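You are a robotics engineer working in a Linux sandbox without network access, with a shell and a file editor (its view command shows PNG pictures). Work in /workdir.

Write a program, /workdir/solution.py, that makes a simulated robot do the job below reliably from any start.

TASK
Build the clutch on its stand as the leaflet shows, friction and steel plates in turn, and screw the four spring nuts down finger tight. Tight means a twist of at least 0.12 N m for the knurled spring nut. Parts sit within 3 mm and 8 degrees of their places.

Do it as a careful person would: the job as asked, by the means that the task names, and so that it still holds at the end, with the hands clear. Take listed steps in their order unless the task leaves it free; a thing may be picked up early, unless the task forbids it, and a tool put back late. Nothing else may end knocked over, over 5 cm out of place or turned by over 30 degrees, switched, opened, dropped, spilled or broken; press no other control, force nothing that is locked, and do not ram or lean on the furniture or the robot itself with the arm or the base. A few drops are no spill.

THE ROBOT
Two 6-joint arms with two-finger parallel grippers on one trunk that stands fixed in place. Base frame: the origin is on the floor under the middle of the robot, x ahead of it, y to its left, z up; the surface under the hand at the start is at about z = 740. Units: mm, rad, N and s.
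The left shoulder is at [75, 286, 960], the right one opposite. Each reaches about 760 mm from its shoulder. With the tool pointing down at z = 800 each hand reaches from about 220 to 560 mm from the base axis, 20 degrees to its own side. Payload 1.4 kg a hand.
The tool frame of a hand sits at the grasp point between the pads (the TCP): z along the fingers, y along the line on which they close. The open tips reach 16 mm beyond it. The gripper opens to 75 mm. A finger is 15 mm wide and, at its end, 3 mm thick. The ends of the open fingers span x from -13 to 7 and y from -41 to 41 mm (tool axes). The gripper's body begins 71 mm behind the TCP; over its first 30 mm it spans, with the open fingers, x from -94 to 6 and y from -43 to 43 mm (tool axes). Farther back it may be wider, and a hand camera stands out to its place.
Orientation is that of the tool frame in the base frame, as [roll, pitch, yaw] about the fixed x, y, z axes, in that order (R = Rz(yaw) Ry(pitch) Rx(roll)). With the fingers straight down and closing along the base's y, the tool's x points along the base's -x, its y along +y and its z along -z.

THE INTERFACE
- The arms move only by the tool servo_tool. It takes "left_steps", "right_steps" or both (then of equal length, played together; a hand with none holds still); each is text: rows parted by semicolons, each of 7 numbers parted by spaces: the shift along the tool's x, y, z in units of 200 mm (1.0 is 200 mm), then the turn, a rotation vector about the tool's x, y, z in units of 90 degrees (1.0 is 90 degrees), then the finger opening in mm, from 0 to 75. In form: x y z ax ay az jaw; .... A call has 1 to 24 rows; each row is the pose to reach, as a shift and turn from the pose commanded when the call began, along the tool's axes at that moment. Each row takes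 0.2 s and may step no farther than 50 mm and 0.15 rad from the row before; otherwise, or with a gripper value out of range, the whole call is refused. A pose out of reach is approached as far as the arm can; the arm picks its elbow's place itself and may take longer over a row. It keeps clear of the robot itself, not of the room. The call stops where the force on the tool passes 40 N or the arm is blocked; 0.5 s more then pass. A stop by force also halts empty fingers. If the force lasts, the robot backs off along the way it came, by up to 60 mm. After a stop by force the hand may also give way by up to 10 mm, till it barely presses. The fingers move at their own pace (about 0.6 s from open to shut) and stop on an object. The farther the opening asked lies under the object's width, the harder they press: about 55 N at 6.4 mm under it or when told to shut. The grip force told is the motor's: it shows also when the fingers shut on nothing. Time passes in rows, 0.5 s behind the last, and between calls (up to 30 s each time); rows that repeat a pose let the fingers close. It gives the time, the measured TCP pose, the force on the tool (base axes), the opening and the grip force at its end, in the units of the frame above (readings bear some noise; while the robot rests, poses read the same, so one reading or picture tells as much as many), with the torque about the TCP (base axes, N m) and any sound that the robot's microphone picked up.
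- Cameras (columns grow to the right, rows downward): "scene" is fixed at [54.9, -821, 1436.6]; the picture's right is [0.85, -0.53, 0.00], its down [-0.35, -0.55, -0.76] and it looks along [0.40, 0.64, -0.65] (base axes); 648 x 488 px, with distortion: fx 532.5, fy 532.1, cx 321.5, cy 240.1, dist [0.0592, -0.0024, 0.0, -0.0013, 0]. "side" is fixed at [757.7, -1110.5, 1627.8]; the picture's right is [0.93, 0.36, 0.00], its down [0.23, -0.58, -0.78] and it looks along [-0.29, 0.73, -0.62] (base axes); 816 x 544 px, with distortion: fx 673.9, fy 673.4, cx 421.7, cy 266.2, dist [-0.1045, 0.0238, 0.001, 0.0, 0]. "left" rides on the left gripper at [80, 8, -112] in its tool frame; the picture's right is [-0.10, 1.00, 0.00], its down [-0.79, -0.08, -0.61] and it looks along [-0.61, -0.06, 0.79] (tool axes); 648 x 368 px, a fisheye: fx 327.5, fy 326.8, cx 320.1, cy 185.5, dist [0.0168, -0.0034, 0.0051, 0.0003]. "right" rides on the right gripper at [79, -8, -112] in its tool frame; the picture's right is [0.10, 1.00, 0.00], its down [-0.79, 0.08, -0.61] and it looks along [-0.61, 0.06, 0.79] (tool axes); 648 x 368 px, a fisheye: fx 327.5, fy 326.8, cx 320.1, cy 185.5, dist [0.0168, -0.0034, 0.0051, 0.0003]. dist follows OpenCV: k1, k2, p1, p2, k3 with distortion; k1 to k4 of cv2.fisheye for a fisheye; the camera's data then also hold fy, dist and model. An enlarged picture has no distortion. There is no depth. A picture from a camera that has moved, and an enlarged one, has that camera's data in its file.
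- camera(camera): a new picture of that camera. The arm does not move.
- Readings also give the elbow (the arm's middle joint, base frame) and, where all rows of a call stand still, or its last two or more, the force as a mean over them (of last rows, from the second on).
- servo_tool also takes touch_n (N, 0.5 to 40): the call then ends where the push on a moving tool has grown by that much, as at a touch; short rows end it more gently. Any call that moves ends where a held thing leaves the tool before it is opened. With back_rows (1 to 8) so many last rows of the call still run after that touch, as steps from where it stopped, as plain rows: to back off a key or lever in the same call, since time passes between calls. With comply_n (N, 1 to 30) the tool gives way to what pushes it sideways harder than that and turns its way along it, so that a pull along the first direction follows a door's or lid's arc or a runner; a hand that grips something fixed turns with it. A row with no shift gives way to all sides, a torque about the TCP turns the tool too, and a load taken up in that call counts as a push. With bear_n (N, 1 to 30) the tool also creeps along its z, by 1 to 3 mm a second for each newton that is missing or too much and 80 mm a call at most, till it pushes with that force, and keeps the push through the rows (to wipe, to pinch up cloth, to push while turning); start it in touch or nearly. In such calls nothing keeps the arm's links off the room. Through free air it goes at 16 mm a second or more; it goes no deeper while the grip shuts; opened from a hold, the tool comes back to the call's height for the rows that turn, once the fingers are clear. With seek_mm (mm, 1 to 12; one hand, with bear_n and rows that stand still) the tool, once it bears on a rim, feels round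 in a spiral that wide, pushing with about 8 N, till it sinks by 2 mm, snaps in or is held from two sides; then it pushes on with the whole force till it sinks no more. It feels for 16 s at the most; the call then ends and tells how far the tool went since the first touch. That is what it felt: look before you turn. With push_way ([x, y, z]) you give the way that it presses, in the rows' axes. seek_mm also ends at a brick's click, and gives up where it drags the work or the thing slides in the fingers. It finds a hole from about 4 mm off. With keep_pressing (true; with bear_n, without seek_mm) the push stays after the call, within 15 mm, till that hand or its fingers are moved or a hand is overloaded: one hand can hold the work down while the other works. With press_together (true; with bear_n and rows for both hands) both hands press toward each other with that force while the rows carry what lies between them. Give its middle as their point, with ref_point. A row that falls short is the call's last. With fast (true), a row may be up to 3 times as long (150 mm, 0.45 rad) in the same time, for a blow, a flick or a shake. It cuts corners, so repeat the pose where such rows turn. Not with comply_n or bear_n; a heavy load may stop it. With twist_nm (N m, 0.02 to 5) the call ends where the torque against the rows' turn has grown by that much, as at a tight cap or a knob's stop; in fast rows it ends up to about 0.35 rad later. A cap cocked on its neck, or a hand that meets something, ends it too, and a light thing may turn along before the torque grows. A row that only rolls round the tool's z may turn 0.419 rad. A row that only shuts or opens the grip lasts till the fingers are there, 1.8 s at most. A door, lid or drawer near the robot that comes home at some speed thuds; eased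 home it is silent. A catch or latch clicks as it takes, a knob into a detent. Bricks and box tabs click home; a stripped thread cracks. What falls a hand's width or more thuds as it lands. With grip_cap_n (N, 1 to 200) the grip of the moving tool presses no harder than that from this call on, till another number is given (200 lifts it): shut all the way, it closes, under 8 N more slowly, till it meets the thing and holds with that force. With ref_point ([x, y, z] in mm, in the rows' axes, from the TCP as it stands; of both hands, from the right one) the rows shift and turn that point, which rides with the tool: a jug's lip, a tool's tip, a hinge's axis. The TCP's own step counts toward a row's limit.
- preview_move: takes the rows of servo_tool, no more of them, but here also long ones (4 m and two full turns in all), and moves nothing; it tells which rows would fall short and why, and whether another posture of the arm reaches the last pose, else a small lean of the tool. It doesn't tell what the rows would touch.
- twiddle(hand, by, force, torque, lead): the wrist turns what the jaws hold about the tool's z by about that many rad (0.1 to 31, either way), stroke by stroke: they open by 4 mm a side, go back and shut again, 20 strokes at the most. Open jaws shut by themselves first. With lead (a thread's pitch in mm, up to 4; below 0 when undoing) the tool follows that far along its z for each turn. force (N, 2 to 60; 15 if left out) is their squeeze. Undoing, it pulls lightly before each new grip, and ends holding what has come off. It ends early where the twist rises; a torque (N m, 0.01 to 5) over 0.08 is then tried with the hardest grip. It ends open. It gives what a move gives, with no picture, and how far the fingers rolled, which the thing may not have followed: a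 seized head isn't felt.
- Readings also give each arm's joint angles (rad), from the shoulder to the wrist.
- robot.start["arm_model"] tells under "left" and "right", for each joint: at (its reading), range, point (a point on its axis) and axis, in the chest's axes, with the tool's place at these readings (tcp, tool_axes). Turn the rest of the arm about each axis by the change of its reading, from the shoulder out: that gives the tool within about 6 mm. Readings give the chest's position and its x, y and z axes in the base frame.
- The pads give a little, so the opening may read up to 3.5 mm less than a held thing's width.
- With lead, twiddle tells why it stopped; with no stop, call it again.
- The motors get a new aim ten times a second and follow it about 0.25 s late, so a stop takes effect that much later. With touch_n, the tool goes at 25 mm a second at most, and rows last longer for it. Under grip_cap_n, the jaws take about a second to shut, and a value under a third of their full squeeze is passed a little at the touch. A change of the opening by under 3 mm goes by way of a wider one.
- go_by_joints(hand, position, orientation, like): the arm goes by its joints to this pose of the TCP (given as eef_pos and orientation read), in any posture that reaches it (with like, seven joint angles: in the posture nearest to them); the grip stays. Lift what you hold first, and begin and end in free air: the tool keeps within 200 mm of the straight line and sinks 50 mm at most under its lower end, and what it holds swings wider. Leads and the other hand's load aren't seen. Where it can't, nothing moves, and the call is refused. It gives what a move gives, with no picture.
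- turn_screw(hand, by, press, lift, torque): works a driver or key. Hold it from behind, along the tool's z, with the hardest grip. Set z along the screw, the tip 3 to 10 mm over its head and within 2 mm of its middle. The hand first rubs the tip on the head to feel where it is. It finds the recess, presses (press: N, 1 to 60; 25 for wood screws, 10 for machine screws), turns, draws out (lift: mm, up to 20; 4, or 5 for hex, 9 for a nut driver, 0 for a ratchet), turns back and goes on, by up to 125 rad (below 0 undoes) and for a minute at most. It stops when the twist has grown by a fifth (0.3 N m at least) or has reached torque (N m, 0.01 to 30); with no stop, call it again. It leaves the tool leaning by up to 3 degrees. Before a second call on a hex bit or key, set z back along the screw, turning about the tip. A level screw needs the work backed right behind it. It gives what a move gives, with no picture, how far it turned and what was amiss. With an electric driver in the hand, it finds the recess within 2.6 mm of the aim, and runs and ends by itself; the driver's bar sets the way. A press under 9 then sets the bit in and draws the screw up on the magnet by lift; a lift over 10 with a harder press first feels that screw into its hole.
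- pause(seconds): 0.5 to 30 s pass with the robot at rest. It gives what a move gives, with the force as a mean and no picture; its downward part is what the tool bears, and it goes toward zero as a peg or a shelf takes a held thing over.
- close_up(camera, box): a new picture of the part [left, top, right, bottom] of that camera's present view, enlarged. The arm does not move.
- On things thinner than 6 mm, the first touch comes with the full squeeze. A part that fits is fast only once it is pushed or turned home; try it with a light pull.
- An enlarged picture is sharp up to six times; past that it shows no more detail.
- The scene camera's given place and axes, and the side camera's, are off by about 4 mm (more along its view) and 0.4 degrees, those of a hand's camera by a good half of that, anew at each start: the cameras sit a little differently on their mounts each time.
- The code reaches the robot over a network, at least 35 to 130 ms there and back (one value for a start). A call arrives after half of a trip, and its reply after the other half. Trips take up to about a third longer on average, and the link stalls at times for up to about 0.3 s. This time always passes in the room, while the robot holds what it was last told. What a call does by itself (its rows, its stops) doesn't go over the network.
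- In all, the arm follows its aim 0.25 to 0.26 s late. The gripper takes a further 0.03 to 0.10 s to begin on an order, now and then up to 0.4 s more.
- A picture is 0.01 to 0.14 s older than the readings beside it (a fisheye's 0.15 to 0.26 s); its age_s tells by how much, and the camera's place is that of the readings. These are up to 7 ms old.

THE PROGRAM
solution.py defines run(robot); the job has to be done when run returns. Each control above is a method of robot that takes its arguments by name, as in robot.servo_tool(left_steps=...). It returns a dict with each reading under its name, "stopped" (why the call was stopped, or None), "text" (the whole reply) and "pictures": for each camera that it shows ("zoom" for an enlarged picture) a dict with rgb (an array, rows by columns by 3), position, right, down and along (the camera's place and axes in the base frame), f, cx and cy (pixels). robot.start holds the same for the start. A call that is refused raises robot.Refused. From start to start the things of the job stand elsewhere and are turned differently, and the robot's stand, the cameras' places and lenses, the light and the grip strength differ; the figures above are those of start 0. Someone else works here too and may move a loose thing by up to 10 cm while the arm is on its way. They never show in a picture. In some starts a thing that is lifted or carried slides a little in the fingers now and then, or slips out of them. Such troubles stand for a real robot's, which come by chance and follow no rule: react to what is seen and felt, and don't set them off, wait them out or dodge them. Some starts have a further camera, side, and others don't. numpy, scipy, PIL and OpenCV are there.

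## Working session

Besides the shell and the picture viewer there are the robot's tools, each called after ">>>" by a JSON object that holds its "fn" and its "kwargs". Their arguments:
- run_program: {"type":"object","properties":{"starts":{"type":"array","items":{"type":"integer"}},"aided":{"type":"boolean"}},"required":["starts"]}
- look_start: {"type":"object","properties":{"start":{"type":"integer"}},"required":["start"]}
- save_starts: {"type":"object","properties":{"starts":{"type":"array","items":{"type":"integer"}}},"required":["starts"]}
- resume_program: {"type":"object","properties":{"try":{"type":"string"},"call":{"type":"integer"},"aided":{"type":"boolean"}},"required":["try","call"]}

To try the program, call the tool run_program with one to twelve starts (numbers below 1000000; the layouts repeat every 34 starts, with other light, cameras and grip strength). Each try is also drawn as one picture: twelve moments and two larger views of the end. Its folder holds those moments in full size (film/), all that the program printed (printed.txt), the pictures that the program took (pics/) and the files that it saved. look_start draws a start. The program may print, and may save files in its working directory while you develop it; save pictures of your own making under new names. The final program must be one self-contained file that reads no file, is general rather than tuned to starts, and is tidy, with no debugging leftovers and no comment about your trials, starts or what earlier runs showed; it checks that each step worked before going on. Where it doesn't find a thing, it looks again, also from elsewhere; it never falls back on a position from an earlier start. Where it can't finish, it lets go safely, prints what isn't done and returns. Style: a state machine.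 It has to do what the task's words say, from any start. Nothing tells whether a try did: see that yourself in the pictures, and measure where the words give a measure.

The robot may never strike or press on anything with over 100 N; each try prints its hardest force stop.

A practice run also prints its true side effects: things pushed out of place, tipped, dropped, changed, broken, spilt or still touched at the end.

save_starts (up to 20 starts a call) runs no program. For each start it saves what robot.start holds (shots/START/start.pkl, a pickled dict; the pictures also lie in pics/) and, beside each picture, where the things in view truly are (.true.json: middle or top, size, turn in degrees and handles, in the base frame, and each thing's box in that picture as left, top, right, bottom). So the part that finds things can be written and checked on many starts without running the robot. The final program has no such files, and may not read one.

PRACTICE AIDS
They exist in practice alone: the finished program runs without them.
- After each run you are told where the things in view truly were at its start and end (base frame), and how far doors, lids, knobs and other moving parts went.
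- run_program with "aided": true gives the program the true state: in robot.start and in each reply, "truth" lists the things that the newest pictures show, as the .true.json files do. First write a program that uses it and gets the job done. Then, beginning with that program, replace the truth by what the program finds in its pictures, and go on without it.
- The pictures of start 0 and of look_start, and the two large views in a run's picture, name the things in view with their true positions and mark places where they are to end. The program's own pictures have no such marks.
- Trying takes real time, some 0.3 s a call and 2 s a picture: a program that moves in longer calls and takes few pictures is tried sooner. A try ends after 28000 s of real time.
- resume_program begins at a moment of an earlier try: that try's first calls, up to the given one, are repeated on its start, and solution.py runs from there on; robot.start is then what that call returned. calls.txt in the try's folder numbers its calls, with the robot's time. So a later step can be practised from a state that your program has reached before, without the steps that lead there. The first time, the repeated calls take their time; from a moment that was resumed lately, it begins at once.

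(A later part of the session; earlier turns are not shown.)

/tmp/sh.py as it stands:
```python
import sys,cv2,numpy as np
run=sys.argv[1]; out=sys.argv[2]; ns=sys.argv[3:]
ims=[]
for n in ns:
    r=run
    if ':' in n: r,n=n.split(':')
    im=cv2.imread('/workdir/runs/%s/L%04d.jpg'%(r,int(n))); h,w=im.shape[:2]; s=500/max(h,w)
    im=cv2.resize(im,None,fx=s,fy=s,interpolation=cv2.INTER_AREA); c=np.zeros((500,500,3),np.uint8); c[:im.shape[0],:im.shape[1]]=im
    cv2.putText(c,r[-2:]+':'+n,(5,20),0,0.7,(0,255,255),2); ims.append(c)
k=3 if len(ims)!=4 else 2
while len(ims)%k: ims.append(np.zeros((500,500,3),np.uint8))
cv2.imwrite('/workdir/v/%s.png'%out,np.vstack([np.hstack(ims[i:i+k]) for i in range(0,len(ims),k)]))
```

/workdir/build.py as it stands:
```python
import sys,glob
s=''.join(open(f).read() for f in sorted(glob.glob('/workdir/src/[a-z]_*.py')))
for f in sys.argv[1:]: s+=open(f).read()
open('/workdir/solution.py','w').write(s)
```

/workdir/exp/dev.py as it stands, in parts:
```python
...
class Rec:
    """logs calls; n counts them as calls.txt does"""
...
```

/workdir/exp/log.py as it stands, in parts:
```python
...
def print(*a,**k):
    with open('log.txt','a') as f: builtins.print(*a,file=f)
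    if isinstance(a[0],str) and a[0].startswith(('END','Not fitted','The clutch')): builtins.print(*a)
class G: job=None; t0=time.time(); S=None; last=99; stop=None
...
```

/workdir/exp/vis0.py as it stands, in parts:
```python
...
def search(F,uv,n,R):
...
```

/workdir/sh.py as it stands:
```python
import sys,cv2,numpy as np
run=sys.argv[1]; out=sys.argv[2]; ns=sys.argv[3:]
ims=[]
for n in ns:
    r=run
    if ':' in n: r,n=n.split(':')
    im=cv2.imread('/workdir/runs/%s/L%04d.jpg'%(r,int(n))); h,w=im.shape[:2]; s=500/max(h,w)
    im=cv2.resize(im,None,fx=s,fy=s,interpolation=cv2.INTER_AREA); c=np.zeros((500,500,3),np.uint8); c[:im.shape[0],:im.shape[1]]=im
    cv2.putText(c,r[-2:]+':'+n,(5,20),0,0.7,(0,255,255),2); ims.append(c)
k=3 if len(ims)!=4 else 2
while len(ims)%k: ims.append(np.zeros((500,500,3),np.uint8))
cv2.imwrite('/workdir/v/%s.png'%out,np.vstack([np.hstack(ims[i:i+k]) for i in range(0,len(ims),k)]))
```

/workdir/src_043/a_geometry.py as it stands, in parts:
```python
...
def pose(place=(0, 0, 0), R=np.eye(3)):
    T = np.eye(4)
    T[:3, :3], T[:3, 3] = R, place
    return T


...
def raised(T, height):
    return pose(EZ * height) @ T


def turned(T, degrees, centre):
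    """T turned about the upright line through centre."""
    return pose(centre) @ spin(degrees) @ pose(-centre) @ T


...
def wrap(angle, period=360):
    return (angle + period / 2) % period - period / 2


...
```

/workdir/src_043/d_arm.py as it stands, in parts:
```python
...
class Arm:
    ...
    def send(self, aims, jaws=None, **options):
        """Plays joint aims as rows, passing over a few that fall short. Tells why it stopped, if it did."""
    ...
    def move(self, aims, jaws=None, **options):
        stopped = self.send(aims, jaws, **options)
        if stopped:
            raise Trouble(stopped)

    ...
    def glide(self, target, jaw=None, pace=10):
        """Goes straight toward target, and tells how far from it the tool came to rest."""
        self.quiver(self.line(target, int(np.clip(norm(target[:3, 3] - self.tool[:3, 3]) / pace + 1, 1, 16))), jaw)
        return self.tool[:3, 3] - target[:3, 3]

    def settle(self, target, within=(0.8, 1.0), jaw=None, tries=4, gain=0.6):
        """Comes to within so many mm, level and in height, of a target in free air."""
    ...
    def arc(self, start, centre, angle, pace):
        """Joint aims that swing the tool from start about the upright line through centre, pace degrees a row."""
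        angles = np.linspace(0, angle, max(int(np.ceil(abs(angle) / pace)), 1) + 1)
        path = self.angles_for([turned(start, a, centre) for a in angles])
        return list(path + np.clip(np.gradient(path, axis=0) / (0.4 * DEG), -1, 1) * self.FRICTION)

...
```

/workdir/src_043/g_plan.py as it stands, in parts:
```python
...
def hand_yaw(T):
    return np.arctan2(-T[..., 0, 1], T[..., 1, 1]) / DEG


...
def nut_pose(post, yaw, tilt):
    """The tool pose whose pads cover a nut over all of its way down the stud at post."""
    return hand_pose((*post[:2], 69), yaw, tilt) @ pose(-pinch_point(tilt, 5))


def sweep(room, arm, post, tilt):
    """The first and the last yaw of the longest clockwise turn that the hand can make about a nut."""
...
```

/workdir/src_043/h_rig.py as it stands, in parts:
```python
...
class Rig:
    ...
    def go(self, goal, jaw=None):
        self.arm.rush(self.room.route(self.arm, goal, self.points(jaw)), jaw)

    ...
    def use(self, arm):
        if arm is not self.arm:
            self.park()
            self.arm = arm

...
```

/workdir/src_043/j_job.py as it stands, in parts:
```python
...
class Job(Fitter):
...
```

```bash
cd /workdir && sed -i "s/elif 'stopped' in l and 'twist' not in l or/elif 'stopped' in l and 'torque' not in l and 'stroke' not in l and '] stopped' not in l or/; s/\[:110\]/[:75]/" st && ./st 043_start42 043_start63 043_start67 | cut -c1-1500; ./lg 043_start35 780 910 190
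```

```text
== 043_start42
[61] #0 stage; [159] #2 Fit: the thrust washer does not go in; [236] #2 stage; [367] #5 Pick: stopped in row 2 (right hand): the held thing left the tool; the comm; [384] #5 Pick: stopped in row 1 (right hand): the held thing left the tool; the comm; [402] #5 Pick: stopped in row 1 (right hand): the held thing left the tool; the comm; [505] #8 Pick: stopped in row 3 (right hand): the held thing left the tool; the comm; [993] #18 Choose: no spring nut is seen within reach; [995] #18 Choose: no spring nut is seen within reach; [997] #18 Choose: no spring nut is seen within reach; [999] #18 Choose: no spring nut is seen within reach; [1001] #18 Choose: no spring nut is seen within reach; [1001] #18 Not fitted: spring nut, lifter pin.; [1001] #18 END built 18 calls 1002 t 1879 wall 4444 cpu 296
== 043_start63
[45] #0 Choose: no bush is seen within reach; [204] #4 Pick: stopped in row 7 (left hand): the held thing left the tool; the comma; [408] #10 stage; [562] #14 stage; [585] #14 stage; [820] #17 Fit: stopped in row 8 (right hand): the held thing left the tool; the comma; [823] #17 Check: the spring nut is not to be seen in its place; [921] #18 Pick: the spring nut is not where it was; [1074] #19 stage; [1095] #19 stage; [1149] #20 The clutch is built and its four nuts are tight.; [1149] #20 END built 20 calls 1150 t 2108 wall 4675 cpu 267
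== 043_start67
[49] #0 Pick: the fingers do not get down beside the bush; [63] #0 Pick: stopped in row 3 (right hand): the force on the tool passed its limit; [76] #0 Pick: the bush is not to be seen in the hand; [90] #0 stage; [189] #2 Fit: the thrust washer does not go in; [273] #2 stage; [565] #9 Pick: the pressure plate is not where it was; [1110] #20 The clutch is built and its four nuts are tight.; [1110] #20 END built 20 calls 1111 t 2044 wall 4632 cpu 266
 L783 enter<fit m=0.36 n=2136 [0.4 0.7 -0.2 0.1 -0.1 -0. ] held [-17.1 20.4 72. ]
 L786 line_up<enter m=0.38 n=2140 [-0.5 0.2 0.3 -0. 0. 0. ] held [-15.8 20.9 75.1]
 lined up [-16.1 20.2 71.8] [0.3 0.6 3.3 0.3 -0.4 0.2]
 sink left 3.5 [1.2 1. 1.6]
 lower left [1.7 0.9 5.5] [0.2 -0.1 2. ]
 L791 enter<fit m=0.36 n=2075 [0.3 -0.2 -0.5 -0.1 -0.1 -0. ] held [-12.8 22.3 73.4]
 L795 line_up<enter m=0.37 n=2136 [-0.4 -0.6 0.2 0. 0.1 -0. ] held [-16.2 20.8 76.4]
 L797 line_up<enter m=0.36 n=2153 [0.5 0.2 0.6 0. -0. -0. ] held [-18. 19.5 75. ]
 lined up [-18.5 19.2 71.8] [0.5 0.2 3.2 0.2 -0.3 0. ]
 sink left -0.1 [-0.3 -0.4 1.1]
 lower left [0.1 -0.1 1.3] [0.1 0. -0.2]
 L802 enter<fit m=0.35 n=2135 [-0.1 -0.5 -0.3 0.1 0.1 0.1] held [-18.4 19.6 68.6]
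 let go at [-18.4 19.6 68.6] tilt 0 [0.4 -0.2 0. ]
[804] t1428 w2853 #16 CHECK
 L806 see_site<check m=0.35 n=2150 [-1.5 2. 0.7 0.1 0.3 0. ]
 mate basket [0.4 0.3 -17. ] [0. 0. 9.5] y-107 t0 hub [-0. -0.3 -3.5] [0. 0. 19.8] y-93 t0 releas [-0. -0.3 11.5] [0. 0. 47.] y-21 t0
 L806 placed m=0.51 n=224 [0.1 0.2 6. -0.1 -0.3 -0. ]
[806] t1429 w2857 #16 SCREW
 L809 see_site<straddle m=0.40 n=2150 [-1.4 1. 1.2 0. 0.2 -0. ]
 mate basket [0.3 0.3 -17.1] [0. 0. 9.5] y-107 t0 hub [0. -0.3 -3.4] [0. 0. 19.8] y-93 t0 releas [0. -0.3 11.6] [0. 0. 47.] y-21 t0
 L812 straddle<screw m=0.39 n=2176 [-0.2 0.5 0.3 -0. -0.1 -0. ]
 stroke jaw 14 yaw -25 of 80..-25 [0.6 -1.2 2.4] open 15.0 sq 12 tz -0.03 [-3.8 -3.4 0.4]
 stroke jaw 14 yaw -25 of 80..-25 [-2.1 -1.3 0.1] open 13.2 sq 0 tz 0.04 [-3.1 -2.4 -0.2]
 stroke jaw 14 yaw -25 of 80..-25 [-1.9 -1.5 -0.8] open 13.2 sq 0 tz 0.03 [-3.4 -2.3 -0.4]
 stroke jaw 14 yaw -25 of 80..-25 [-0.9 -0.5 -1.7] open 14.4 sq 5 tz 0.02 [-3.3 -2.8 -0.7]
 stroke jaw 14 yaw -25 of 80..-25 [-1.6 -0.1 1.5] open 13.1 sq 0 tz 0.04 [-3.7 -2.9 -0.7]
 stroke jaw 14 yaw -25 of 80..-25 [-0.7 0.4 -3. ] open 14.3 sq 6 tz 0.03 [-2.6 -2.4 -0.5]
 stroke jaw 14 yaw -25 of 80..-25 [-2.1 -0.1 -2.1] open 14.3 sq 5 tz 0.03 [-2.8 -3.1 -0.4]
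 stroke jaw 14 yaw -25 of 80..-25 [-1.1 -0.6 -2.7] open 14.3 sq 6 tz 0.03 [-2.5 -2.9 -1.3]
 stroke jaw 14 yaw -25 of 80..-25 [-0.6 -1.3 -1.8] open 14.3 sq 5 tz 0.00 [-2.5 -2.6 -0.2]
 stroke jaw 14 yaw -25 of 80..-25 [-0.6 -0.7 -1.8] open 14.3 sq 6 tz 0.02 [-3.1 -3.2 0.8]
 stroke jaw 14 yaw -25 of 80..-25 [-0.8 -0.8 -3.1] open 14.3 sq 5 tz -0.01 [-2.7 -2. -0.2]
 stroke jaw 14 yaw -25 of 80..-25 [-1.1 -1.6 -1.1] open 13.2 sq 0 tz 0.01 [-1.6 -1.2 -0.3]
 stroke jaw 14 yaw -25 of 80..-25 [-1.1 0.1 -3.5] open 14.4 sq 6 tz 0.02 [-2.7 -2.7 -0.4]
 stroke jaw 14 yaw -25 of 80..-25 [-0.2 -0.8 -3.6] open 14.4 sq 6 tz 0.03 [-3.1 -2.4 -0.3]
 stroke jaw 14 yaw -25 of 80..-25 [-1.4 -1.2 -2.2] open 14.4 sq 6 tz 0.01 [-3.1 -2.5 -0.4]
 stroke jaw 14 yaw -25 of 80..-25 [-0.4 -0.1 -3.1] open 14.3 sq 5 tz -0.02 [-4. -2.4 -0.9]
 stroke jaw 14 yaw -25 of 80..-25 [-0.3 -0.8 -3.7] open 14.3 sq 6 tz 0.07 [-2. -1.8 -0.4]
 stroke jaw 14 yaw -25 of 80..-25 [-0.1 -0.3 -3.3] open 14.2 sq 6 tz 0.01 [-4.2 -3.9 0. ]
 stroke jaw 14 yaw -25 of 80..-25 [-0.8 -0.1 -2. ] open 13.9 sq 6 tz -0.02 [-3.6 -2.9 -0.3]
 stroke jaw 14 yaw -25 of 80..-25 [-1.1 -0.4 -4.3] open 13.9 sq 6 tz 0.04 [-4.4 -3.7 -0.5]
 stroke jaw 0 yaw -10 of 80..-10 [-3.2 -0.7 -4.6] open 13.4 sq 56 tz -0.01 [-3.2 -1.9 -0.4]
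 stroke jaw 0 yaw -10 of 80..-10 [-3.5 -0.4 -4.6] open 13.1 sq 56 tz 0.01 [-2.7 -1.6 -1. ]
 stroke jaw 0 yaw -10 of 80..-10 [-2.9 -0.4 -3.4] open 13.3 sq 56 tz 0.04 [-2.5 -2. -0.9]
 stroke jaw 0 yaw -10 of 80..-10 [-2.4 -0.5 -4.2] open 13.3 sq 56 tz 0.02 [-2.9 -0.7 -0.1]
 stroke jaw 0 yaw -10 of 80..-10 [-2. -0.3 -3.6] open 13.3 sq 56 tz 0.02 [-2. -1.6 0.3]
 stroke jaw 0 yaw -10 of 80..-10 [-1.8 -0.8 -3.7] open 13.3 sq 56 tz 0.02 [-0.9 -0.9 0.1]
 stroke jaw 0 yaw -10 of 80..-10 [-2.6 -0.4 -4.8] open 13.3 sq 56 tz 0.05 [-3.1 -2.1 -0.7]
 stroke jaw 0 yaw -10 of 80..-10 [-2.2 -0.9 -3.3] open 13.3 sq 56 tz 0.02 [-2.4 -1.4 0.1]
 stroke jaw 0 yaw -10 of 80..-10 [-2.8 -0.7 -4.6] open 13.3 sq 56 tz 0.02 [-2.8 -1.9 0.6]
[873] t1625 w3704 #16 CHECK
 L875 see_site<check m=0.25 n=2347 [-0.6 2.5 1.9 0.4 0.2 -0. ]
 mate basket [0.2 0.3 -12.5] [0. 1. 9.5] y-103 t0 hub [0.3 -0.2 0.2] [1. 1. 19.8] y-90 t0 releas [0.3 -0.2 15.2] [0. 0. 47.] y-19 t0
 L875 placed m=0.00 n=0 [0. 0. 0. 0. 0. 0.]
 L877 see_site<check m=0.31 n=1964 [0.3 1.6 1.1 -0.1 0.3 0. ]
 mate basket [0. 0.4 -12.6] [0. 1. 9.5] y-103 t0 hub [0.3 -0.1 0.4] [1. 1. 19.8] y-90 t0 releas [0.3 -0.1 15.4] [0. 0. 47.] y-19 t0
 L877 placed m=0.00 n=0 [0. 0. 0. 0. 0. 0.]
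 L879 see_site<check m=0.34 n=2591 [5.1 2. 5.7 0.3 -0.5 -0.1]
 mate basket [0.1 0.2 -13. ] [0. 1. 9.5] y-103 t0 hub [0.2 -0.1 0.1] [1. 1. 19.8] y-90 t0 releas [0.2 -0.1 15.1] [0. 0. 47.] y-19 t0
 L879 placed m=0.00 n=0 [0. 0. 0. 0. 0. 0.]
Check: the spring nut is not to be seen in its place
[879] t1637 w3728 #16 RECOVER
[880] t1640 w3732 #16 SURVEY
Choose: no spring nut is seen within reach
[882] t1642 w3741 #16 SURVEY
[884] t1649 w3751 #16 LOOK right spring_nut[28. -5. 49.] t90 y40 m0.64 r5 yaw 40 tilt 45 w16 stage
 L886 look<advance m=0.31 n=1999 [-0.7 2.7 -0.6 0.2 0.2 0.2]
 L886 found spring_nut[19. 21. 49.] t90 y-39 m0.49
[886] t1655 w3763 #16 PICK right spring_nut[19. 21. 49.] t90 y-39 m0.49 r11 yaw 51 tilt 38 w11 stage
 L889 seen spring_nut[17. 19. 49.] t89 y74 m0.46 [-2. -2.6 0. ]
[889] t1664 w3775 #16 PICK right spring_nut[17. 19. 49.] t89 y74 m0.49 r6 yaw 60 tilt 45 w16 stage
 L892 seen spring_nut[10. 20. 49.] t90 y89 m0.42 [-6.2 1.5 0.2]
Choose: no spring nut is seen within reach
[892] t1670 w3786 #16 SURVEY
[894] t1677 w3796 #16 LOOK right spring_nut[27. -5. 49.] t90 y38 m0.64 r5 yaw 38 tilt 50 w16 stage
 L896 look<advance m=0.32 n=2060 [-1.5 0.9 -2.6 0.2 0.4 0.3]
 L896 found spring_nut[16. 15. 48.] t90 y69 m0.50
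[896] t1682 w3808 #16 PICK right spring_nut[16. 15. 48.] t90 y69 m0.50 r1 yaw 41 tilt 30 w16 stage
 L899 seen spring_nut[23. 18. 49.] t90 y69 m0.39 [7.8 3.4 1.2]
 [901] stopped: stopped in row 3 (right hand): the force on the tool passed its limit at 40 N (the readings are from after the stop); the commanded pose is now the measured one
Pick: stopped in row 3 (right hand): the force on the tool passed its limit at 40 N (the readings are from after the stop); the commanded pose is now the measured one
[901] t1697 w3855 #16 RECOVER
[902] t1699 w3862 #16 LOOK right spring_nut[16. 15. 48.] t90 y69 m0.50 r-2 yaw 69 tilt 45 w16 stage
 L904 look<advance m=0.33 n=2904 [2. 2.6 1.8 0.2 0.2 0.1]
 L904 found spring_nut[7. 20. 46.] t0 y0 m0.55
Choose: no spring nut is seen within reach
[904] t1703 w3873 #16 SURVEY
Choose: no spring nut is seen within reach
[906] t1712 w3886 #16 FINISH
Not fitted: spring nut, spring nut, spring nut, lifter pin.
END built 16 calls 907 t 1716 wall 3889 cpu 225
```

```bash
cd /workdir && python3 - <<'P'
import glob,re
for f in sorted(glob.glob('runs/043_*/log.txt')):
    out=[];cur=None
    for l in open(f):
        if l.startswith('['):
            if cur: out.append(cur)
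            cur=[] if 'SCREW' in l else None
        m=re.search(r'stroke jaw (\d+).*yaw (\S+) of (\S+)\.\.(\S+) \[(.*?)\] open (\S+) sq (\d+)',l)
        if m and cur is not None: cur.append((int(m.group(1)),float(m.group(3))-float(m.group(4)),[float(x) for x in m.group(5).split()],float(m.group(6)),int(m.group(7))))
    print(f[9:16])
    for c in out:
        print('  %3.0f n%2d+%d z'%(c[0][1],sum(s[0]>0 for s in c),sum(s[0]==0 for s in c)),' '.join('%4.1f'%s[2][2] for s in c[:6]),'.. %4.1f'%c[-1][2][2],'| sq',' '.join('%2d'%s[4] for s in c[:5]),'..',[s[4] for s in c if s[0]][-1:],'| xy %.1f'%max((s[2][0]**2+s[2][1]**2)**.5 for s in c))
P
python3 sh.py 043_start35 a 806 812 875 879 896 904
```

```text
start34
  150 n13+3 z  0.6 -0.9 -1.4 -1.6 -0.0 -1.5 .. -1.0 | sq 16 11 12 16 11 .. [12] | xy 3.6
  150 n14+2 z -2.3 -3.5 -2.3 -3.0 -3.0 -2.8 .. -2.3 | sq 16 16 11 16 16 .. [11] | xy 2.6
  150 n14+1 z  1.8  4.4  1.7  1.8  3.4  2.0 ..  2.4 | sq  8 12 12 10 11 .. [10] | xy 3.5
  150 n13+3 z  2.8  2.2  2.4  0.8 -1.8  0.4 ..  2.6 | sq 16 16 10 11 16 .. [16] | xy 3.5
start35
  120 n16+4 z -2.6 -5.2 -3.9 -3.9 -3.4 -4.5 .. -6.5 | sq 15 12 16 10 12 .. [12] | xy 5.6
  105 n20+9 z  2.4  0.1 -0.8 -1.7  1.5 -3.0 .. -4.6 | sq 12  0  0  5  0 .. [6] | xy 3.5
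start36
  150 n13+3 z -0.3  2.7  1.1  0.4 -2.2 -2.4 ..  5.2 | sq 17 18 18 17 17 .. [18] | xy 7.1
  135 n15+2 z  5.9  3.3  2.8  4.4  3.7  3.4 ..  1.7 | sq 15 16 16 15 16 .. [17] | xy 1.3
  150 n14+0 z  3.6  3.5  3.9  4.7  5.8  4.5 ..  4.8 | sq 17 17 16 17 18 .. [17] | xy 1.8
   90 n 0+1 z  5.0 ..  5.0 | sq 60 .. [] | xy 2.2
  150 n14+1 z  3.1  2.0  2.8  2.0  1.5  2.5 ..  2.8 | sq 22 21 16 22 17 .. [17] | xy 2.8
start39
  150 n14+2 z -1.8 -3.4 -3.0 -1.8 -2.2 -2.6 .. -2.9 | sq  9 10 13 12 10 .. [12] | xy 2.0
  150 n15+1 z -3.8 -4.0 -3.2 -5.9 -4.0 -3.4 .. -4.1 | sq 12 13 13 11 11 .. [11] | xy 2.0
  150 n15+1 z -0.9 -2.0 -1.9 -1.4 -1.2 -1.5 .. -0.9 | sq 12 11 12 12 10 .. [11] | xy 2.1
  150 n13+4 z -1.3 -0.8 -1.5 -0.4 -0.4 -0.8 .. -1.2 | sq 13 12 12 12 10 .. [11] | xy 1.8
start41
  135 n17+1 z  3.9  2.6  2.9  3.3  1.5  3.4 ..  4.4 | sq 16 16 16 16 16 .. [0] | xy 11.2
  120 n16+4 z  3.7  1.7  3.3  2.5  2.0  2.6 ..  1.6 | sq 15 15 10 15 15 .. [16] | xy 2.5
  105 n18+4 z  3.6  2.4  1.7  2.0  2.6  2.3 ..  5.5 | sq 14 10 15 15 16 .. [15] | xy 2.4
   90 n23+2 z  3.9  4.1  4.0  6.5  4.6  3.7 ..  6.0 | sq 16 15 15 15 14 .. [15] | xy 3.8
start42
  150 n13+3 z -2.7 -2.4 -2.0 -2.2 -2.3 -2.8 .. -2.0 | sq 20 16 15 20 17 .. [15] | xy 2.8
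  150 n13+3 z -3.7 -2.9 -4.4 -5.5 -4.0 -4.7 .. -3.5 | sq 15 15 15 16 14 .. [16] | xy 0.9
  150 n14+2 z -2.2 -2.6 -1.9 -2.1 -2.4 -2.0 .. -1.1 | sq 20 18 16 21 15 .. [15] | xy 3.9
start43
  150 n15+1 z -0.4 -0.9 -0.6 -0.6 -0.2 -0.6 .. -1.1 | sq 17 20 21 17 20 .. [18] | xy 3.1
  150 n14+2 z  1.0  1.8  0.9  0.7 -0.7  1.0 ..  1.9 | sq 20 21 16 16 22 .. [15] | xy 4.2
  150 n14+2 z -0.1 -1.3  4.5 -1.5 -1.4  0.0 ..  0.5 | sq 19 15 16 20 16 .. [19] | xy 3.0
  150 n13+3 z  5.4  2.4  2.2  1.7  2.7  4.0 ..  5.4 | sq 15 15 16 15 16 .. [15] | xy 3.2
start44
  150 n15+1 z -5.5 -5.9 -3.5 -1.0 -5.8 -4.1 .. -4.5 | sq 16 17 17 17 17 .. [16] | xy 3.1
  135 n16+1 z -5.7 -5.2 -4.6 -4.5 -2.6 -3.9 .. -4.7 | sq 16 16 12 11 11 .. [16] | xy 1.6
  105 n22+1 z -0.6  0.0 -0.2 -0.5 -0.8 -1.0 ..  3.7 | sq 16 16 12 17 16 .. [14] | xy 3.3
  105 n21+1 z -1.8 -2.3 -2.8 -3.1 -3.4 -2.6 .. -1.9 | sq 17 16 17 17 17 .. [16] | xy 3.4
start49
  150 n14+2 z  1.5  0.1 -1.0 -1.1 -0.9 -1.4 ..  0.7 | sq 10 11 10 12 12 .. [9] | xy 4.0
  150 n13+3 z  0.8  0.3  0.2  1.0 -1.9 -2.9 ..  2.1 | sq 12 11 11 12 10 .. [11] | xy 2.1
  135 n14+4 z  1.7  2.3  1.3  1.1  4.5  2.9 ..  2.2 | sq 10 11 11 12 11 .. [11] | xy 1.4
  150 n13+3 z  4.0  6.1  3.4  2.2  2.5  3.0 ..  4.6 | sq 11 12 12 11 11 .. [12] | xy 1.9
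start54
  135 n16+1 z  3.5  1.0  3.2  3.8  3.1  1.8 ..  3.6 | sq  9 11 10 12 15 .. [14] | xy 2.6
  135 n15+2 z  3.3  1.2  1.9  2.6  3.3  2.9 ..  2.1 | sq 14 15 15 15 16 .. [16] | xy 1.4
  105 n20+2 z  3.6  2.2  2.8  2.7  3.5  1.9 ..  3.4 | sq 15 15 10 14 15 .. [10] | xy 1.6
  105 n19+3 z  2.5  0.6  2.0  3.3  3.0  1.3 ..  0.9 | sq 15 14 14 15 14 .. [10] | xy 2.1
start63
  120 n17+2 z  2.2  2.3  3.0  2.0  2.0  2.8 ..  1.7 | sq 10 12 10 10 12 .. [11] | xy 3.2
  135 n15+2 z  3.4  4.1  3.7  4.0  3.2  2.7 ..  5.7 | sq 11 11 11 11 11 .. [11] | xy 1.3
  120 n17+2 z  1.8  1.0  1.1  1.2  2.1  1.4 ..  1.0 | sq  9 12 10 11 12 .. [10] | xy 2.1
  105 n20+2 z  5.6  2.8  1.5  2.9  1.8  2.5 ..  2.2 | sq  8  9 15 12  9 .. [12] | xy 2.5
start67
  150 n13+4 z -2.8 -3.7 -3.5 -2.8 -2.8 -2.9 .. -1.6 | sq 11 17 17 12 17 .. [17] | xy 2.1
  150 n13+3 z -2.5 -2.1 -1.8 -2.8 -2.0 -1.6 .. -2.2 | sq 18 12 18 17 11 .. [13] | xy 1.3
  150 n13+3 z -2.5 -2.4 -3.6 -3.0 -2.9 -2.7 .. -2.5 | sq 17 17 12 18 17 .. [12] | xy 2.4
  150 n13+3 z -4.3 -4.0 -3.6 -4.3 -3.6 -3.4 .. -2.6 | sq 17 17 12 11 17 .. [12] | xy 1.8
```

View /workdir/v/a.png

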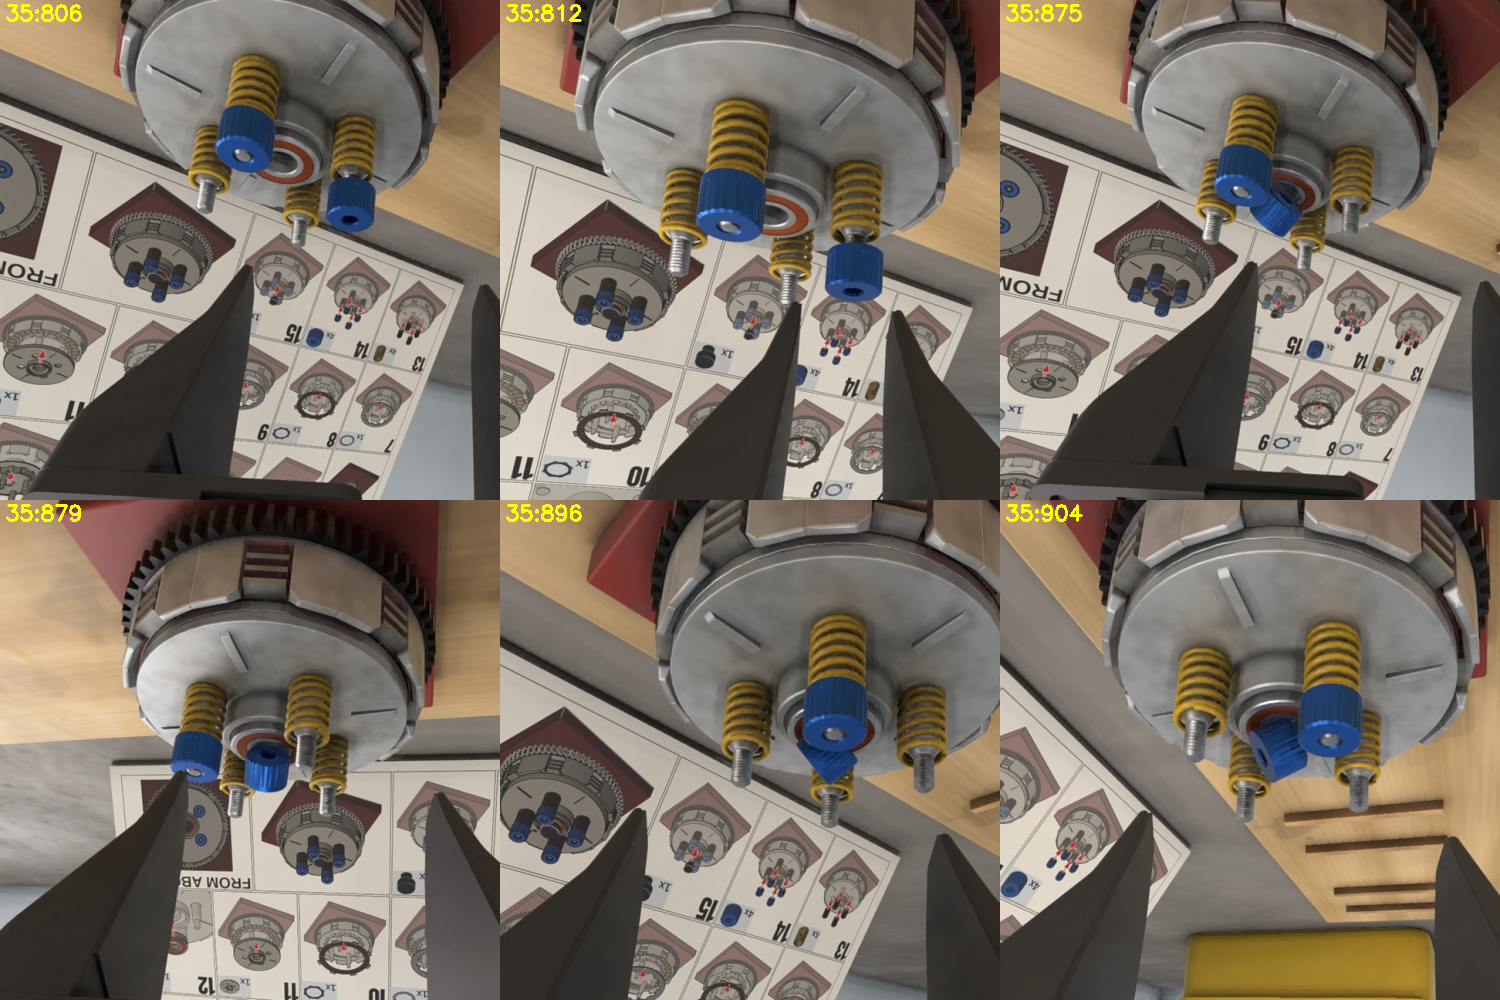

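```bash
cd /workdir && ./lg 043_start42 985 1002 220; grep "known" runs/043_start42/log.txt | tail -1 | cut -c1-400; ./lg 043_start42 159 250 150 | grep -v "line_up<\|mate" | head -50
```

```text
[985] t1831 w4372 #17 CHECK
 L987 see_site<check m=0.37 n=2996 [1.3 -1. 1.7 0. -0.1 -0. ]
 mate basket [0. -0.1 26.2] [1. -1. 9.5] y-109 t0 hub [-0.1 -0. 85.8] [1. 0. 19.8] y-4 t0 releas [-0.1 -0. 25.8] [1. 0. 47.] y110 t0
 L987 placed m=0.44 n=232 [0.2 -0. -0.1 0.2 -0.4 0. ]
[987] t1833 w4380 #18 LOOK right spring_nut[-260. -197. -24.] t176 y64 m0.72 r7 yaw 8 tilt -18 w16 stage
 L989 look<advance m=0.43 n=104 [-4.3 0.2 -2.7 -0. -0.9 -0.1]
 L989 found spring_nut[-260. -197. -21.] t0 y167 m0.71
[989] t1842 w4393 #18 PICK right spring_nut[-260. -197. -21.] t0 y167 m0.71 r24 yaw 15 tilt -18 w16
 L992 seen spring_nut[-260. -197. -30.] t179 y179 m0.62 [0.4 0.6 -9.3]
Choose: no spring nut is seen within reach
[993] t1854 w4406 #18 SURVEY
Choose: no spring nut is seen within reach
[995] t1859 w4414 #18 SURVEY
Choose: no spring nut is seen within reach
[997] t1863 w4422 #18 SURVEY
Choose: no spring nut is seen within reach
[999] t1868 w4431 #18 SURVEY
Choose: no spring nut is seen within reach
[1001] t1873 w4440 #18 FINISH
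Not fitted: spring nut, lifter pin.
END built 18 calls 1002 t 1879 wall 4444 cpu 296
   known spring_nut[-260. -197.  -30.] t179 y179 m0.71; lifter_pin[  43. -209.   -6.] t0 y-5 m0.64 leaflet [178.   -9.8  -7. ] 234
 L159 hold [0.7 0.2 0.6 0.1 -2.3 -0. ] tilt 2.3 open 30.4 sq 45 TRUE [-186. 113. 36.1] y-89 t2
[159] t261 w474 #2 FIT
 L162 hold [-0. 0.1 0. 0. -0. -0. ] tilt 0.1 open 30.4 sq 44 TRUE [2. -1. 56.1] y-61 t0
 L163 see_site<fit m=0.36 n=1314 [0.2 1. 2.1 -0.2 -0.1 0.1] held [1.4 0.7 56.8] TRUE [2. -1. 56.1] y-61 t0
 lined up [0. 0. 39.] [-0.1 0.2 2.5 -0.2 0.2 -0.1]
 sink left 2.3 [-1.5 1. 1.7]
 lower left [0.3 0.7 6.9] [-2.5 1.9 5.4]
 L172 enter<fit m=0.34 n=1215 [0.1 0.1 -0.3 0.1 -0.1 0. ] held [-0.5 0.2 39.4] TRUE [1. -1. 39.1] y-62 t0
 lined up [0.9 -1. 39. ] [0.5 0.3 3.3 -0.2 -0.2 -0. ]
 sink left 3.8 [-3.4 3.7 3.2]
 lower left [0.3 0.5 8.6] [-2.5 2.2 5.2]
 L181 enter<fit m=0.35 n=1216 [0.2 -0.2 -0.3 0. 0.1 -0. ] held [1. -0.9 40.9] TRUE [2. -3. 40.1] y-62 t0
 lined up [-0.9 1. 39. ] [1. -0.3 2.1 -0.1 -0.2 0.1]
 sink left 2.4 [-2.1 3.6 2. ]
 lower left [0.7 -0.3 7.1] [-2. 2.1 5.8]
 L190 enter<fit m=0.34 n=1219 [0.2 0.3 -0. 0.1 0.1 0. ] held [-0.4 0.5 39.2] TRUE [1. -1. 38.1] y-61 t0
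 lined up [1. 0.9 39. ] [0.3 -1.5 4. -0.3 -0.2 0. ]
 sink left 3.7 [-3.8 3.7 2.6]
 lower left [0.1 -1.3 8.8] [-2.1 2.4 3.3]
 L200 enter<fit m=0.35 n=1211 [0.8 -0.2 0.6 -0. -0.1 0. ] held [0.6 -0.2 40.2] TRUE [2. -2. 39.1] y-61 t0
 lined up [-1. -0.9 39. ] [1.3 -0.5 1.9 0. -0.1 0.1]
 sink left 3.2 [-1.6 2.5 2.8]
 lower left [1.1 -0.3 7.8] [-2.8 2.6 7.5]
 L209 enter<fit m=0.34 n=1207 [0.1 -0.1 -0.4 -0. 0. 0. ] held [-0.2 -1.6 40.4] TRUE [1. -3. 40.1] y-61 t0
 lined up [1.6 -1.8 39. ] [1.1 -1.2 3.8 -0.6 -0.4 0. ]
 sink left 5.1 [-1.5 3.2 2.2]
 lower left [2.4 -2.7 10. ] [-2.5 2.8 3.2]
 L221 enter<fit m=0.35 n=1187 [-0. -0.1 -0.3 0. 0. 0. ] held [4.5 -4.9 42.9] TRUE [6. -7. 42.1] y-61 t1
 lined up [-1.6 1.8 39. ] [-0.1 -1.5 3.8 -0.3 -0.1 -0.1]
 sink left 1.6 [-3.1 3.9 1.8]
 lower left [0.3 -1.9 6.9] [-1.6 1. 3.9]
 L233 enter<fit m=0.34 n=1206 [0. 0.2 -0.4 0.1 0. 0. ] held [-0.7 -0.3 39.3] TRUE [1. -2. 39.1] y-61 t0
Fit: the thrust washer does not go in
[234] t358 w664 #2 RECOVER
[236] t362 w668 #2 STAGE
 let go at [-72.7 118.5 -9.5] tilt 14 [-0.3 0.1 1.8]
[244] t378 w692 #2 LOOK left thrust_washer[-73. 118. -15.] t0 y30 m0.57 r26 yaw -75 tilt 38 w32
 L246 look<advance m=0.24 n=256 [-1.1 2. 0.6 -0. 0.4 -0.3]
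 L246 found thrust_washer[-70. 117. -15.] t0 y-3 m0.70
[246] t380 w697 #2 PICK left thrust_washer[-70. 117. -15.] t0 y-3 m0.70 r26 yaw -75 tilt 45 w32 TRUE [-69. 116. -15.9] y-61 t0
 L249 part m=0.53 n=247 [-1.2 0.9 1.5]
```

```bash
cd /workdir && cat > exp/x.py <<'P'

def run(robot):
    robot=Rec(robot); j=Job(robot); G.job=j
    w=[t for t in robot.truth if t['name']=='thrust washer'][0]['centre']; S=np.array([w[0]+187,w[1]-112,766.])
    room=j.room
    for a in j.arms: a.frame=a.calibrated=room.trunk=pose(-S)
    j.use(j.left); j.use(j.right); arm=j.arm
    for post in ((-17,20),(20,17),(-20,-17)):
        post=np.array([*post,68.])
        ways=[(tilt,*sweep(room,arm,post,tilt)) for tilt in range(0,41,10)]
        tilt,first,last=max(ways,key=lambda w:w[1]-w[2]-w[0]/2); angle=first-last
        tool=nut_pose(post,(first+last)/2,tilt); j.go(raised(tool,30),25); arm.settle(raised(tool,30),tries=1); arm.settle(raised(tool,16),(1.5,2),tries=2); arm.settle(tool,(1.2,1.5),tries=3)
        start=nut_pose(post,first,tilt)
        def err(): return (arm.tool-nut_pose(post,hand_yaw(arm.tool),tilt))[:3,3]
        out='tilt %d angle %d settled %s'%(tilt,angle,err())
        for k in range(4):
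            behind=wrap(hand_yaw(start)-hand_yaw(arm.tool))
            back,forth=arm.arc(turned(start,-behind,post),post,behind,17),arm.arc(start,post,-angle,17)
            rest=(back[-1]+forth[0])/2
            arm.move([arm.aim]+back[1:]+[rest,rest],fast=True); zs=[err()[2]]; xy=[norm(err()[:2])]
            for piece in ([forth[1:]] if k<3 else [[q] for q in forth[1:]]):
                arm.send(piece+piece[-1:],fast=True); zs.append(err()[2]); xy.append(norm(err()[:2]))
            out+=' | z %s'%np.array(zs)+(' xy %s'%np.array(xy))*(k in(0,3))
        builtins.print(out)
        arm.glide(raised(arm.tool,30))
P
python3 build.py exp/dev.py exp/log.py exp/x.py
```

```text
(no output)
```

>>> {"fn": "run_program", "kwargs": {"starts": [35,44,36], "aided": true}}

```text
start 35: the program ran to its end; ended at 114 s after 59 calls; force stops 0; side effects: none; picture: runs/044_start35/film.png
truly, at the start (base frame, mm): bronze bush middle [554.0, 44.0, 759.0], turned 83.0 degrees; clutch basket middle [457.0, 155.0, 764.0], turned -90.0 degrees; thrust washer middle [413.0, 52.0, 758.0], turned -90.0 degrees; clutch hub middle [457.0, -275.0, 776.0], turned -90.0 degrees; friction plate middle [613.0, 155.0, 758.0], turned -90.0 degrees; steel plate middle [613.0, -420.0, 758.0], turned -90.0 degrees; friction plate middle [613.0, 300.0, 758.0], turned -90.0 degrees; steel plate middle [457.0, -420.0, 758.0], turned -90.0 degrees; friction plate middle [457.0, 300.0, 758.0], turned -90.0 degrees; pressure plate middle [636.0, -263.0, 759.0], turned -108.0 degrees; release bearing middle [645.0, -156.0, 754.0], turned -35.0 degrees; clutch spring middle [355.0, -68.0, 750.0], turned -109.0 degrees; clutch spring middle [378.0, -239.0, 760.0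], turned 59.0 degrees; clutch spring middle [338.0, -133.0, 750.0], turned 119.0 degrees; clutch spring middle [501.0, -89.0, 760.0], turned -80.0 degrees; lifter pin middle [512.0, -125.0, 760.0], turned 57.0 degrees
truly, at the end (base frame, mm): bronze bush middle [554.0, 44.0, 759.0], turned 83.0 degrees; clutch basket middle [457.0, 155.0, 764.0], turned -90.0 degrees; thrust washer middle [413.0, 52.0, 758.0], turned -90.0 degrees; clutch hub middle [457.0, -275.0, 776.0], turned -90.0 degrees; friction plate middle [613.0, 155.0, 758.0], turned -90.0 degrees; steel plate middle [613.0, -420.0, 758.0], turned -90.0 degrees; friction plate middle [613.0, 300.0, 758.0], turned -90.0 degrees; steel plate middle [457.0, -420.0, 758.0], turned -90.0 degrees; friction plate middle [457.0, 300.0, 758.0], turned -90.0 degrees; pressure plate middle [636.0, -263.0, 759.0], turned -108.0 degrees; release bearing middle [645.0, -156.0, 754.0], turned -35.0 degrees; clutch spring middle [355.0, -68.0, 750.0], turned -109.0 degrees; clutch spring middle [378.0, -239.0, 760.0], turned 59.0 degrees; clutch spring middle [338.0, -133.0, 750.0], turned 119.0 degrees; clutch spring middle [501.0, -89.0, 760.0], turned -80.0 degrees; lifter pin middle [512.0, -125.0, 760.0], turned 57.0 degrees
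tilt 40 angle 90 settled [-1.1  0.7 -1.5] | z [ 5.3 -1.1] xy [1.6 2.5] | z [ 6.1 -0.8] | z [7.8 1.5] | z [10.2  1.5  0.5 -5.8  5.6  1.7  1. ] xy [0.7 3.  1.5 2.7 1.  0.6 1.9]
tilt 40 angle 45 settled [-0.   1.4  1. ] | z [4.2 1.9] xy [1.7 1. ] | z [6.8 1.7] | z [5.9 3.5] | z [ 2.3 -8.8 -6.2 -0.4] xy [2.1 2.6 2.2 0.8]
tilt 40 angle 105 settled [ 0.5  0.4 -0.2] | z [ 2.  -1.6] xy [2.1 2.8] | z [ 3.7 -2.4] | z [3.  0.1] | z [ 4.1 -4.8 -0.6 -3.3 -4.   1.4 -0.4 -0.1] xy [1.4 2.2 0.2 1.5 2.5 1.9 1.2 2.3]

start 44: the program ran to its end; ended at 122 s after 64 calls; force stops 0; side effects: none; picture: runs/044_start44/film.png
truly, at the start (base frame, mm): bronze bush middle [390.0, -218.0, 759.0], turned -5.0 degrees; clutch basket middle [457.0, 55.0, 764.0], turned -90.0 degrees; thrust washer middle [413.0, -48.0, 758.0], turned -90.0 degrees; clutch hub middle [433.0, -381.0, 776.0], turned 167.0 degrees; friction plate middle [613.0, 55.0, 758.0], turned -90.0 degrees; steel plate middle [613.0, -520.0, 758.0], turned -90.0 degrees; friction plate middle [613.0, 200.0, 758.0], turned -90.0 degrees; steel plate middle [457.0, -520.0, 758.0], turned -90.0 degrees; friction plate middle [457.0, 200.0, 758.0], turned -90.0 degrees; pressure plate middle [633.0, -390.0, 759.0], turned 16.0 degrees; release bearing middle [686.0, -57.0, 754.0], turned 19.0 degrees; clutch spring middle [532.0, -43.0, 760.0], turned -128.0 degrees; clutch spring middle [341.0, 71.0, 750.0], turned 81.0 degrees; clutch spring middle [424.0, -298.0, 760.0], turned 180.0 degrees; clutch spring middle [448.0, -184.0, 760.0], turned 140.0 degrees; lifter pin middle [341.0, -84.0, 750.0], turned 1.0 degrees
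truly, at the end (base frame, mm): bronze bush middle [390.0, -218.0, 759.0], turned -5.0 degrees; clutch basket middle [457.0, 55.0, 764.0], turned -90.0 degrees; thrust washer middle [413.0, -48.0, 758.0], turned -90.0 degrees; clutch hub middle [433.0, -381.0, 776.0], turned 167.0 degrees; friction plate middle [613.0, 55.0, 758.0], turned -90.0 degrees; steel plate middle [613.0, -520.0, 758.0], turned -90.0 degrees; friction plate middle [613.0, 200.0, 758.0], turned -90.0 degrees; steel plate middle [457.0, -520.0, 758.0], turned -90.0 degrees; friction plate middle [457.0, 200.0, 758.0], turned -90.0 degrees; pressure plate middle [633.0, -390.0, 759.0], turned 16.0 degrees; release bearing middle [686.0, -57.0, 754.0], turned 19.0 degrees; clutch spring middle [532.0, -43.0, 760.0], turned -128.0 degrees; clutch spring middle [341.0, 71.0, 750.0], turned 81.0 degrees; clutch spring middle [424.0, -298.0, 760.0], turned 180.0 degrees; clutch spring middle [448.0, -184.0, 760.0], turned 140.0 degrees; lifter pin middle [341.0, -84.0, 750.0], turned 1.0 degrees
tilt 40 angle 120 settled [-0.7  0.   0.3] | z [ 4.5 -1.9] xy [0.8 1.5] | z [ 0.8 -0.2] | z [3.9 0.4] | z [ 2.8 -0.  -1.3 -2.5 -6.3 -1.7 -0.1 -0.  -0.2] xy [0.6 1.7 1.  1.  1.1 1.  0.4 0.6 0.3]
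tilt 40 angle 90 settled [-0.7 -0.9  1.1] | z [5.4 0.9] xy [2.  0.4] | z [ 7.5 -0.6] | z [ 7.2 -0.8] | z [ 6.7 -3.2 -0.9 -5.2 -1.3  1.  -0.3] xy [1.7 0.9 1.2 1.3 1.5 1.4 0.8]
tilt 40 angle 135 settled [-0.5  0.9 -1.2] | z [ 0.9 -1.7] xy [1.6 2.3] | z [ 2.1 -0.3] | z [ 5.1 -2.8] | z [ 4.1  1.4 -2.1 -1.4 -5.6  1.3  0.1  0.8 -1.8] xy [1.1 1.4 0.9 1.5 1.3 0.6 0.7 0.7 2.7]

start 36: the program ran to its end; ended at 137 s after 68 calls; force stops 0; side effects: none; picture: runs/044_start36/film.png
truly, at the start (base frame, mm): bronze bush middle [363.0, -153.0, 759.0], turned 131.0 degrees; clutch basket middle [357.0, 155.0, 764.0], turned -90.0 degrees; thrust washer middle [313.0, 52.0, 758.0], turned -90.0 degrees; clutch hub middle [326.0, -247.0, 776.0], turned -178.0 degrees; friction plate middle [513.0, 155.0, 758.0], turned -90.0 degrees; steel plate middle [513.0, -420.0, 758.0], turned -90.0 degrees; friction plate middle [513.0, 300.0, 758.0], turned -90.0 degrees; steel plate middle [357.0, -420.0, 758.0], turned -90.0 degrees; friction plate middle [357.0, 300.0, 758.0], turned -90.0 degrees; pressure plate middle [532.0, -271.0, 759.0], turned -164.0 degrees; release bearing middle [252.0, -160.0, 744.0], turned 169.0 degrees; clutch spring middle [413.0, -52.0, 760.0], turned -32.0 degrees; clutch spring middle [367.0, -92.0, 760.0], turned 92.0 degrees; clutch spring middle [296.0, -110.0, 760.0], turned 22.0 degrees; clutch spring middle [604.0, -366.0, 750.0], turned -169.0 degrees; lifter pin middle [646.0, -78.0, 748.0], turned 93.0 degrees
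truly, at the end (base frame, mm): bronze bush middle [363.0, -153.0, 759.0], turned 131.0 degrees; clutch basket middle [357.0, 155.0, 764.0], turned -90.0 degrees; thrust washer middle [313.0, 52.0, 758.0], turned -90.0 degrees; clutch hub middle [326.0, -247.0, 776.0], turned -178.0 degrees; friction plate middle [513.0, 155.0, 758.0], turned -90.0 degrees; steel plate middle [513.0, -420.0, 758.0], turned -90.0 degrees; friction plate middle [513.0, 300.0, 758.0], turned -90.0 degrees; steel plate middle [357.0, -420.0, 758.0], turned -90.0 degrees; friction plate middle [357.0, 300.0, 758.0], turned -90.0 degrees; pressure plate middle [532.0, -271.0, 759.0], turned -164.0 degrees; release bearing middle [252.0, -160.0, 744.0], turned 169.0 degrees; clutch spring middle [413.0, -52.0, 760.0], turned -32.0 degrees; clutch spring middle [367.0, -92.0, 760.0], turned 92.0 degrees; clutch spring middle [296.0, -110.0, 760.0], turned 22.0 degrees; clutch spring middle [604.0, -366.0, 750.0], turned -169.0 degrees; lifter pin middle [646.0, -78.0, 748.0], turned 93.0 degrees
tilt 10 angle 150 settled [ 0.3 -0.9  0.7] | z [8.4 7.1] xy [5.5 3.5] | z [8.5 4.1] | z [4.5 7. ] | z [5.4 3.5 1.7 0.6 1.1 3.8 4.9 4.4 4.2 7. ] xy [4.7 4.5 2.7 3.5 2.6 2.3 0.8 2.2 1.9 2.9]
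tilt 30 angle 135 settled [0.9 0.4 1.4] | z [4.  0.1] xy [2.6 0.6] | z [4.5 0.7] | z [4.4 1.7] | z [ 3.5 -2.8 -0.6 -1.3 -5.2  1.  -0.6 -0.5  0.3] xy [2.4 1.5 1.  1.  0.3 1.2 1.1 1.4 0.2]
tilt 10 angle 150 settled [-0.1 -0.1  0.5] | z [ 3.4 -0. ] xy [3.8 3.2] | z [0.3 3.5] | z [ 1.2 -0.9] | z [ 2.8  0.6 -0.7 -0.7 -0.6 -0.7 -0.6  0.7  0.3  1.6] xy [3.2 2.2 3.2 1.9 3.1 1.  1.8 1.2 1.8 2.2]
```

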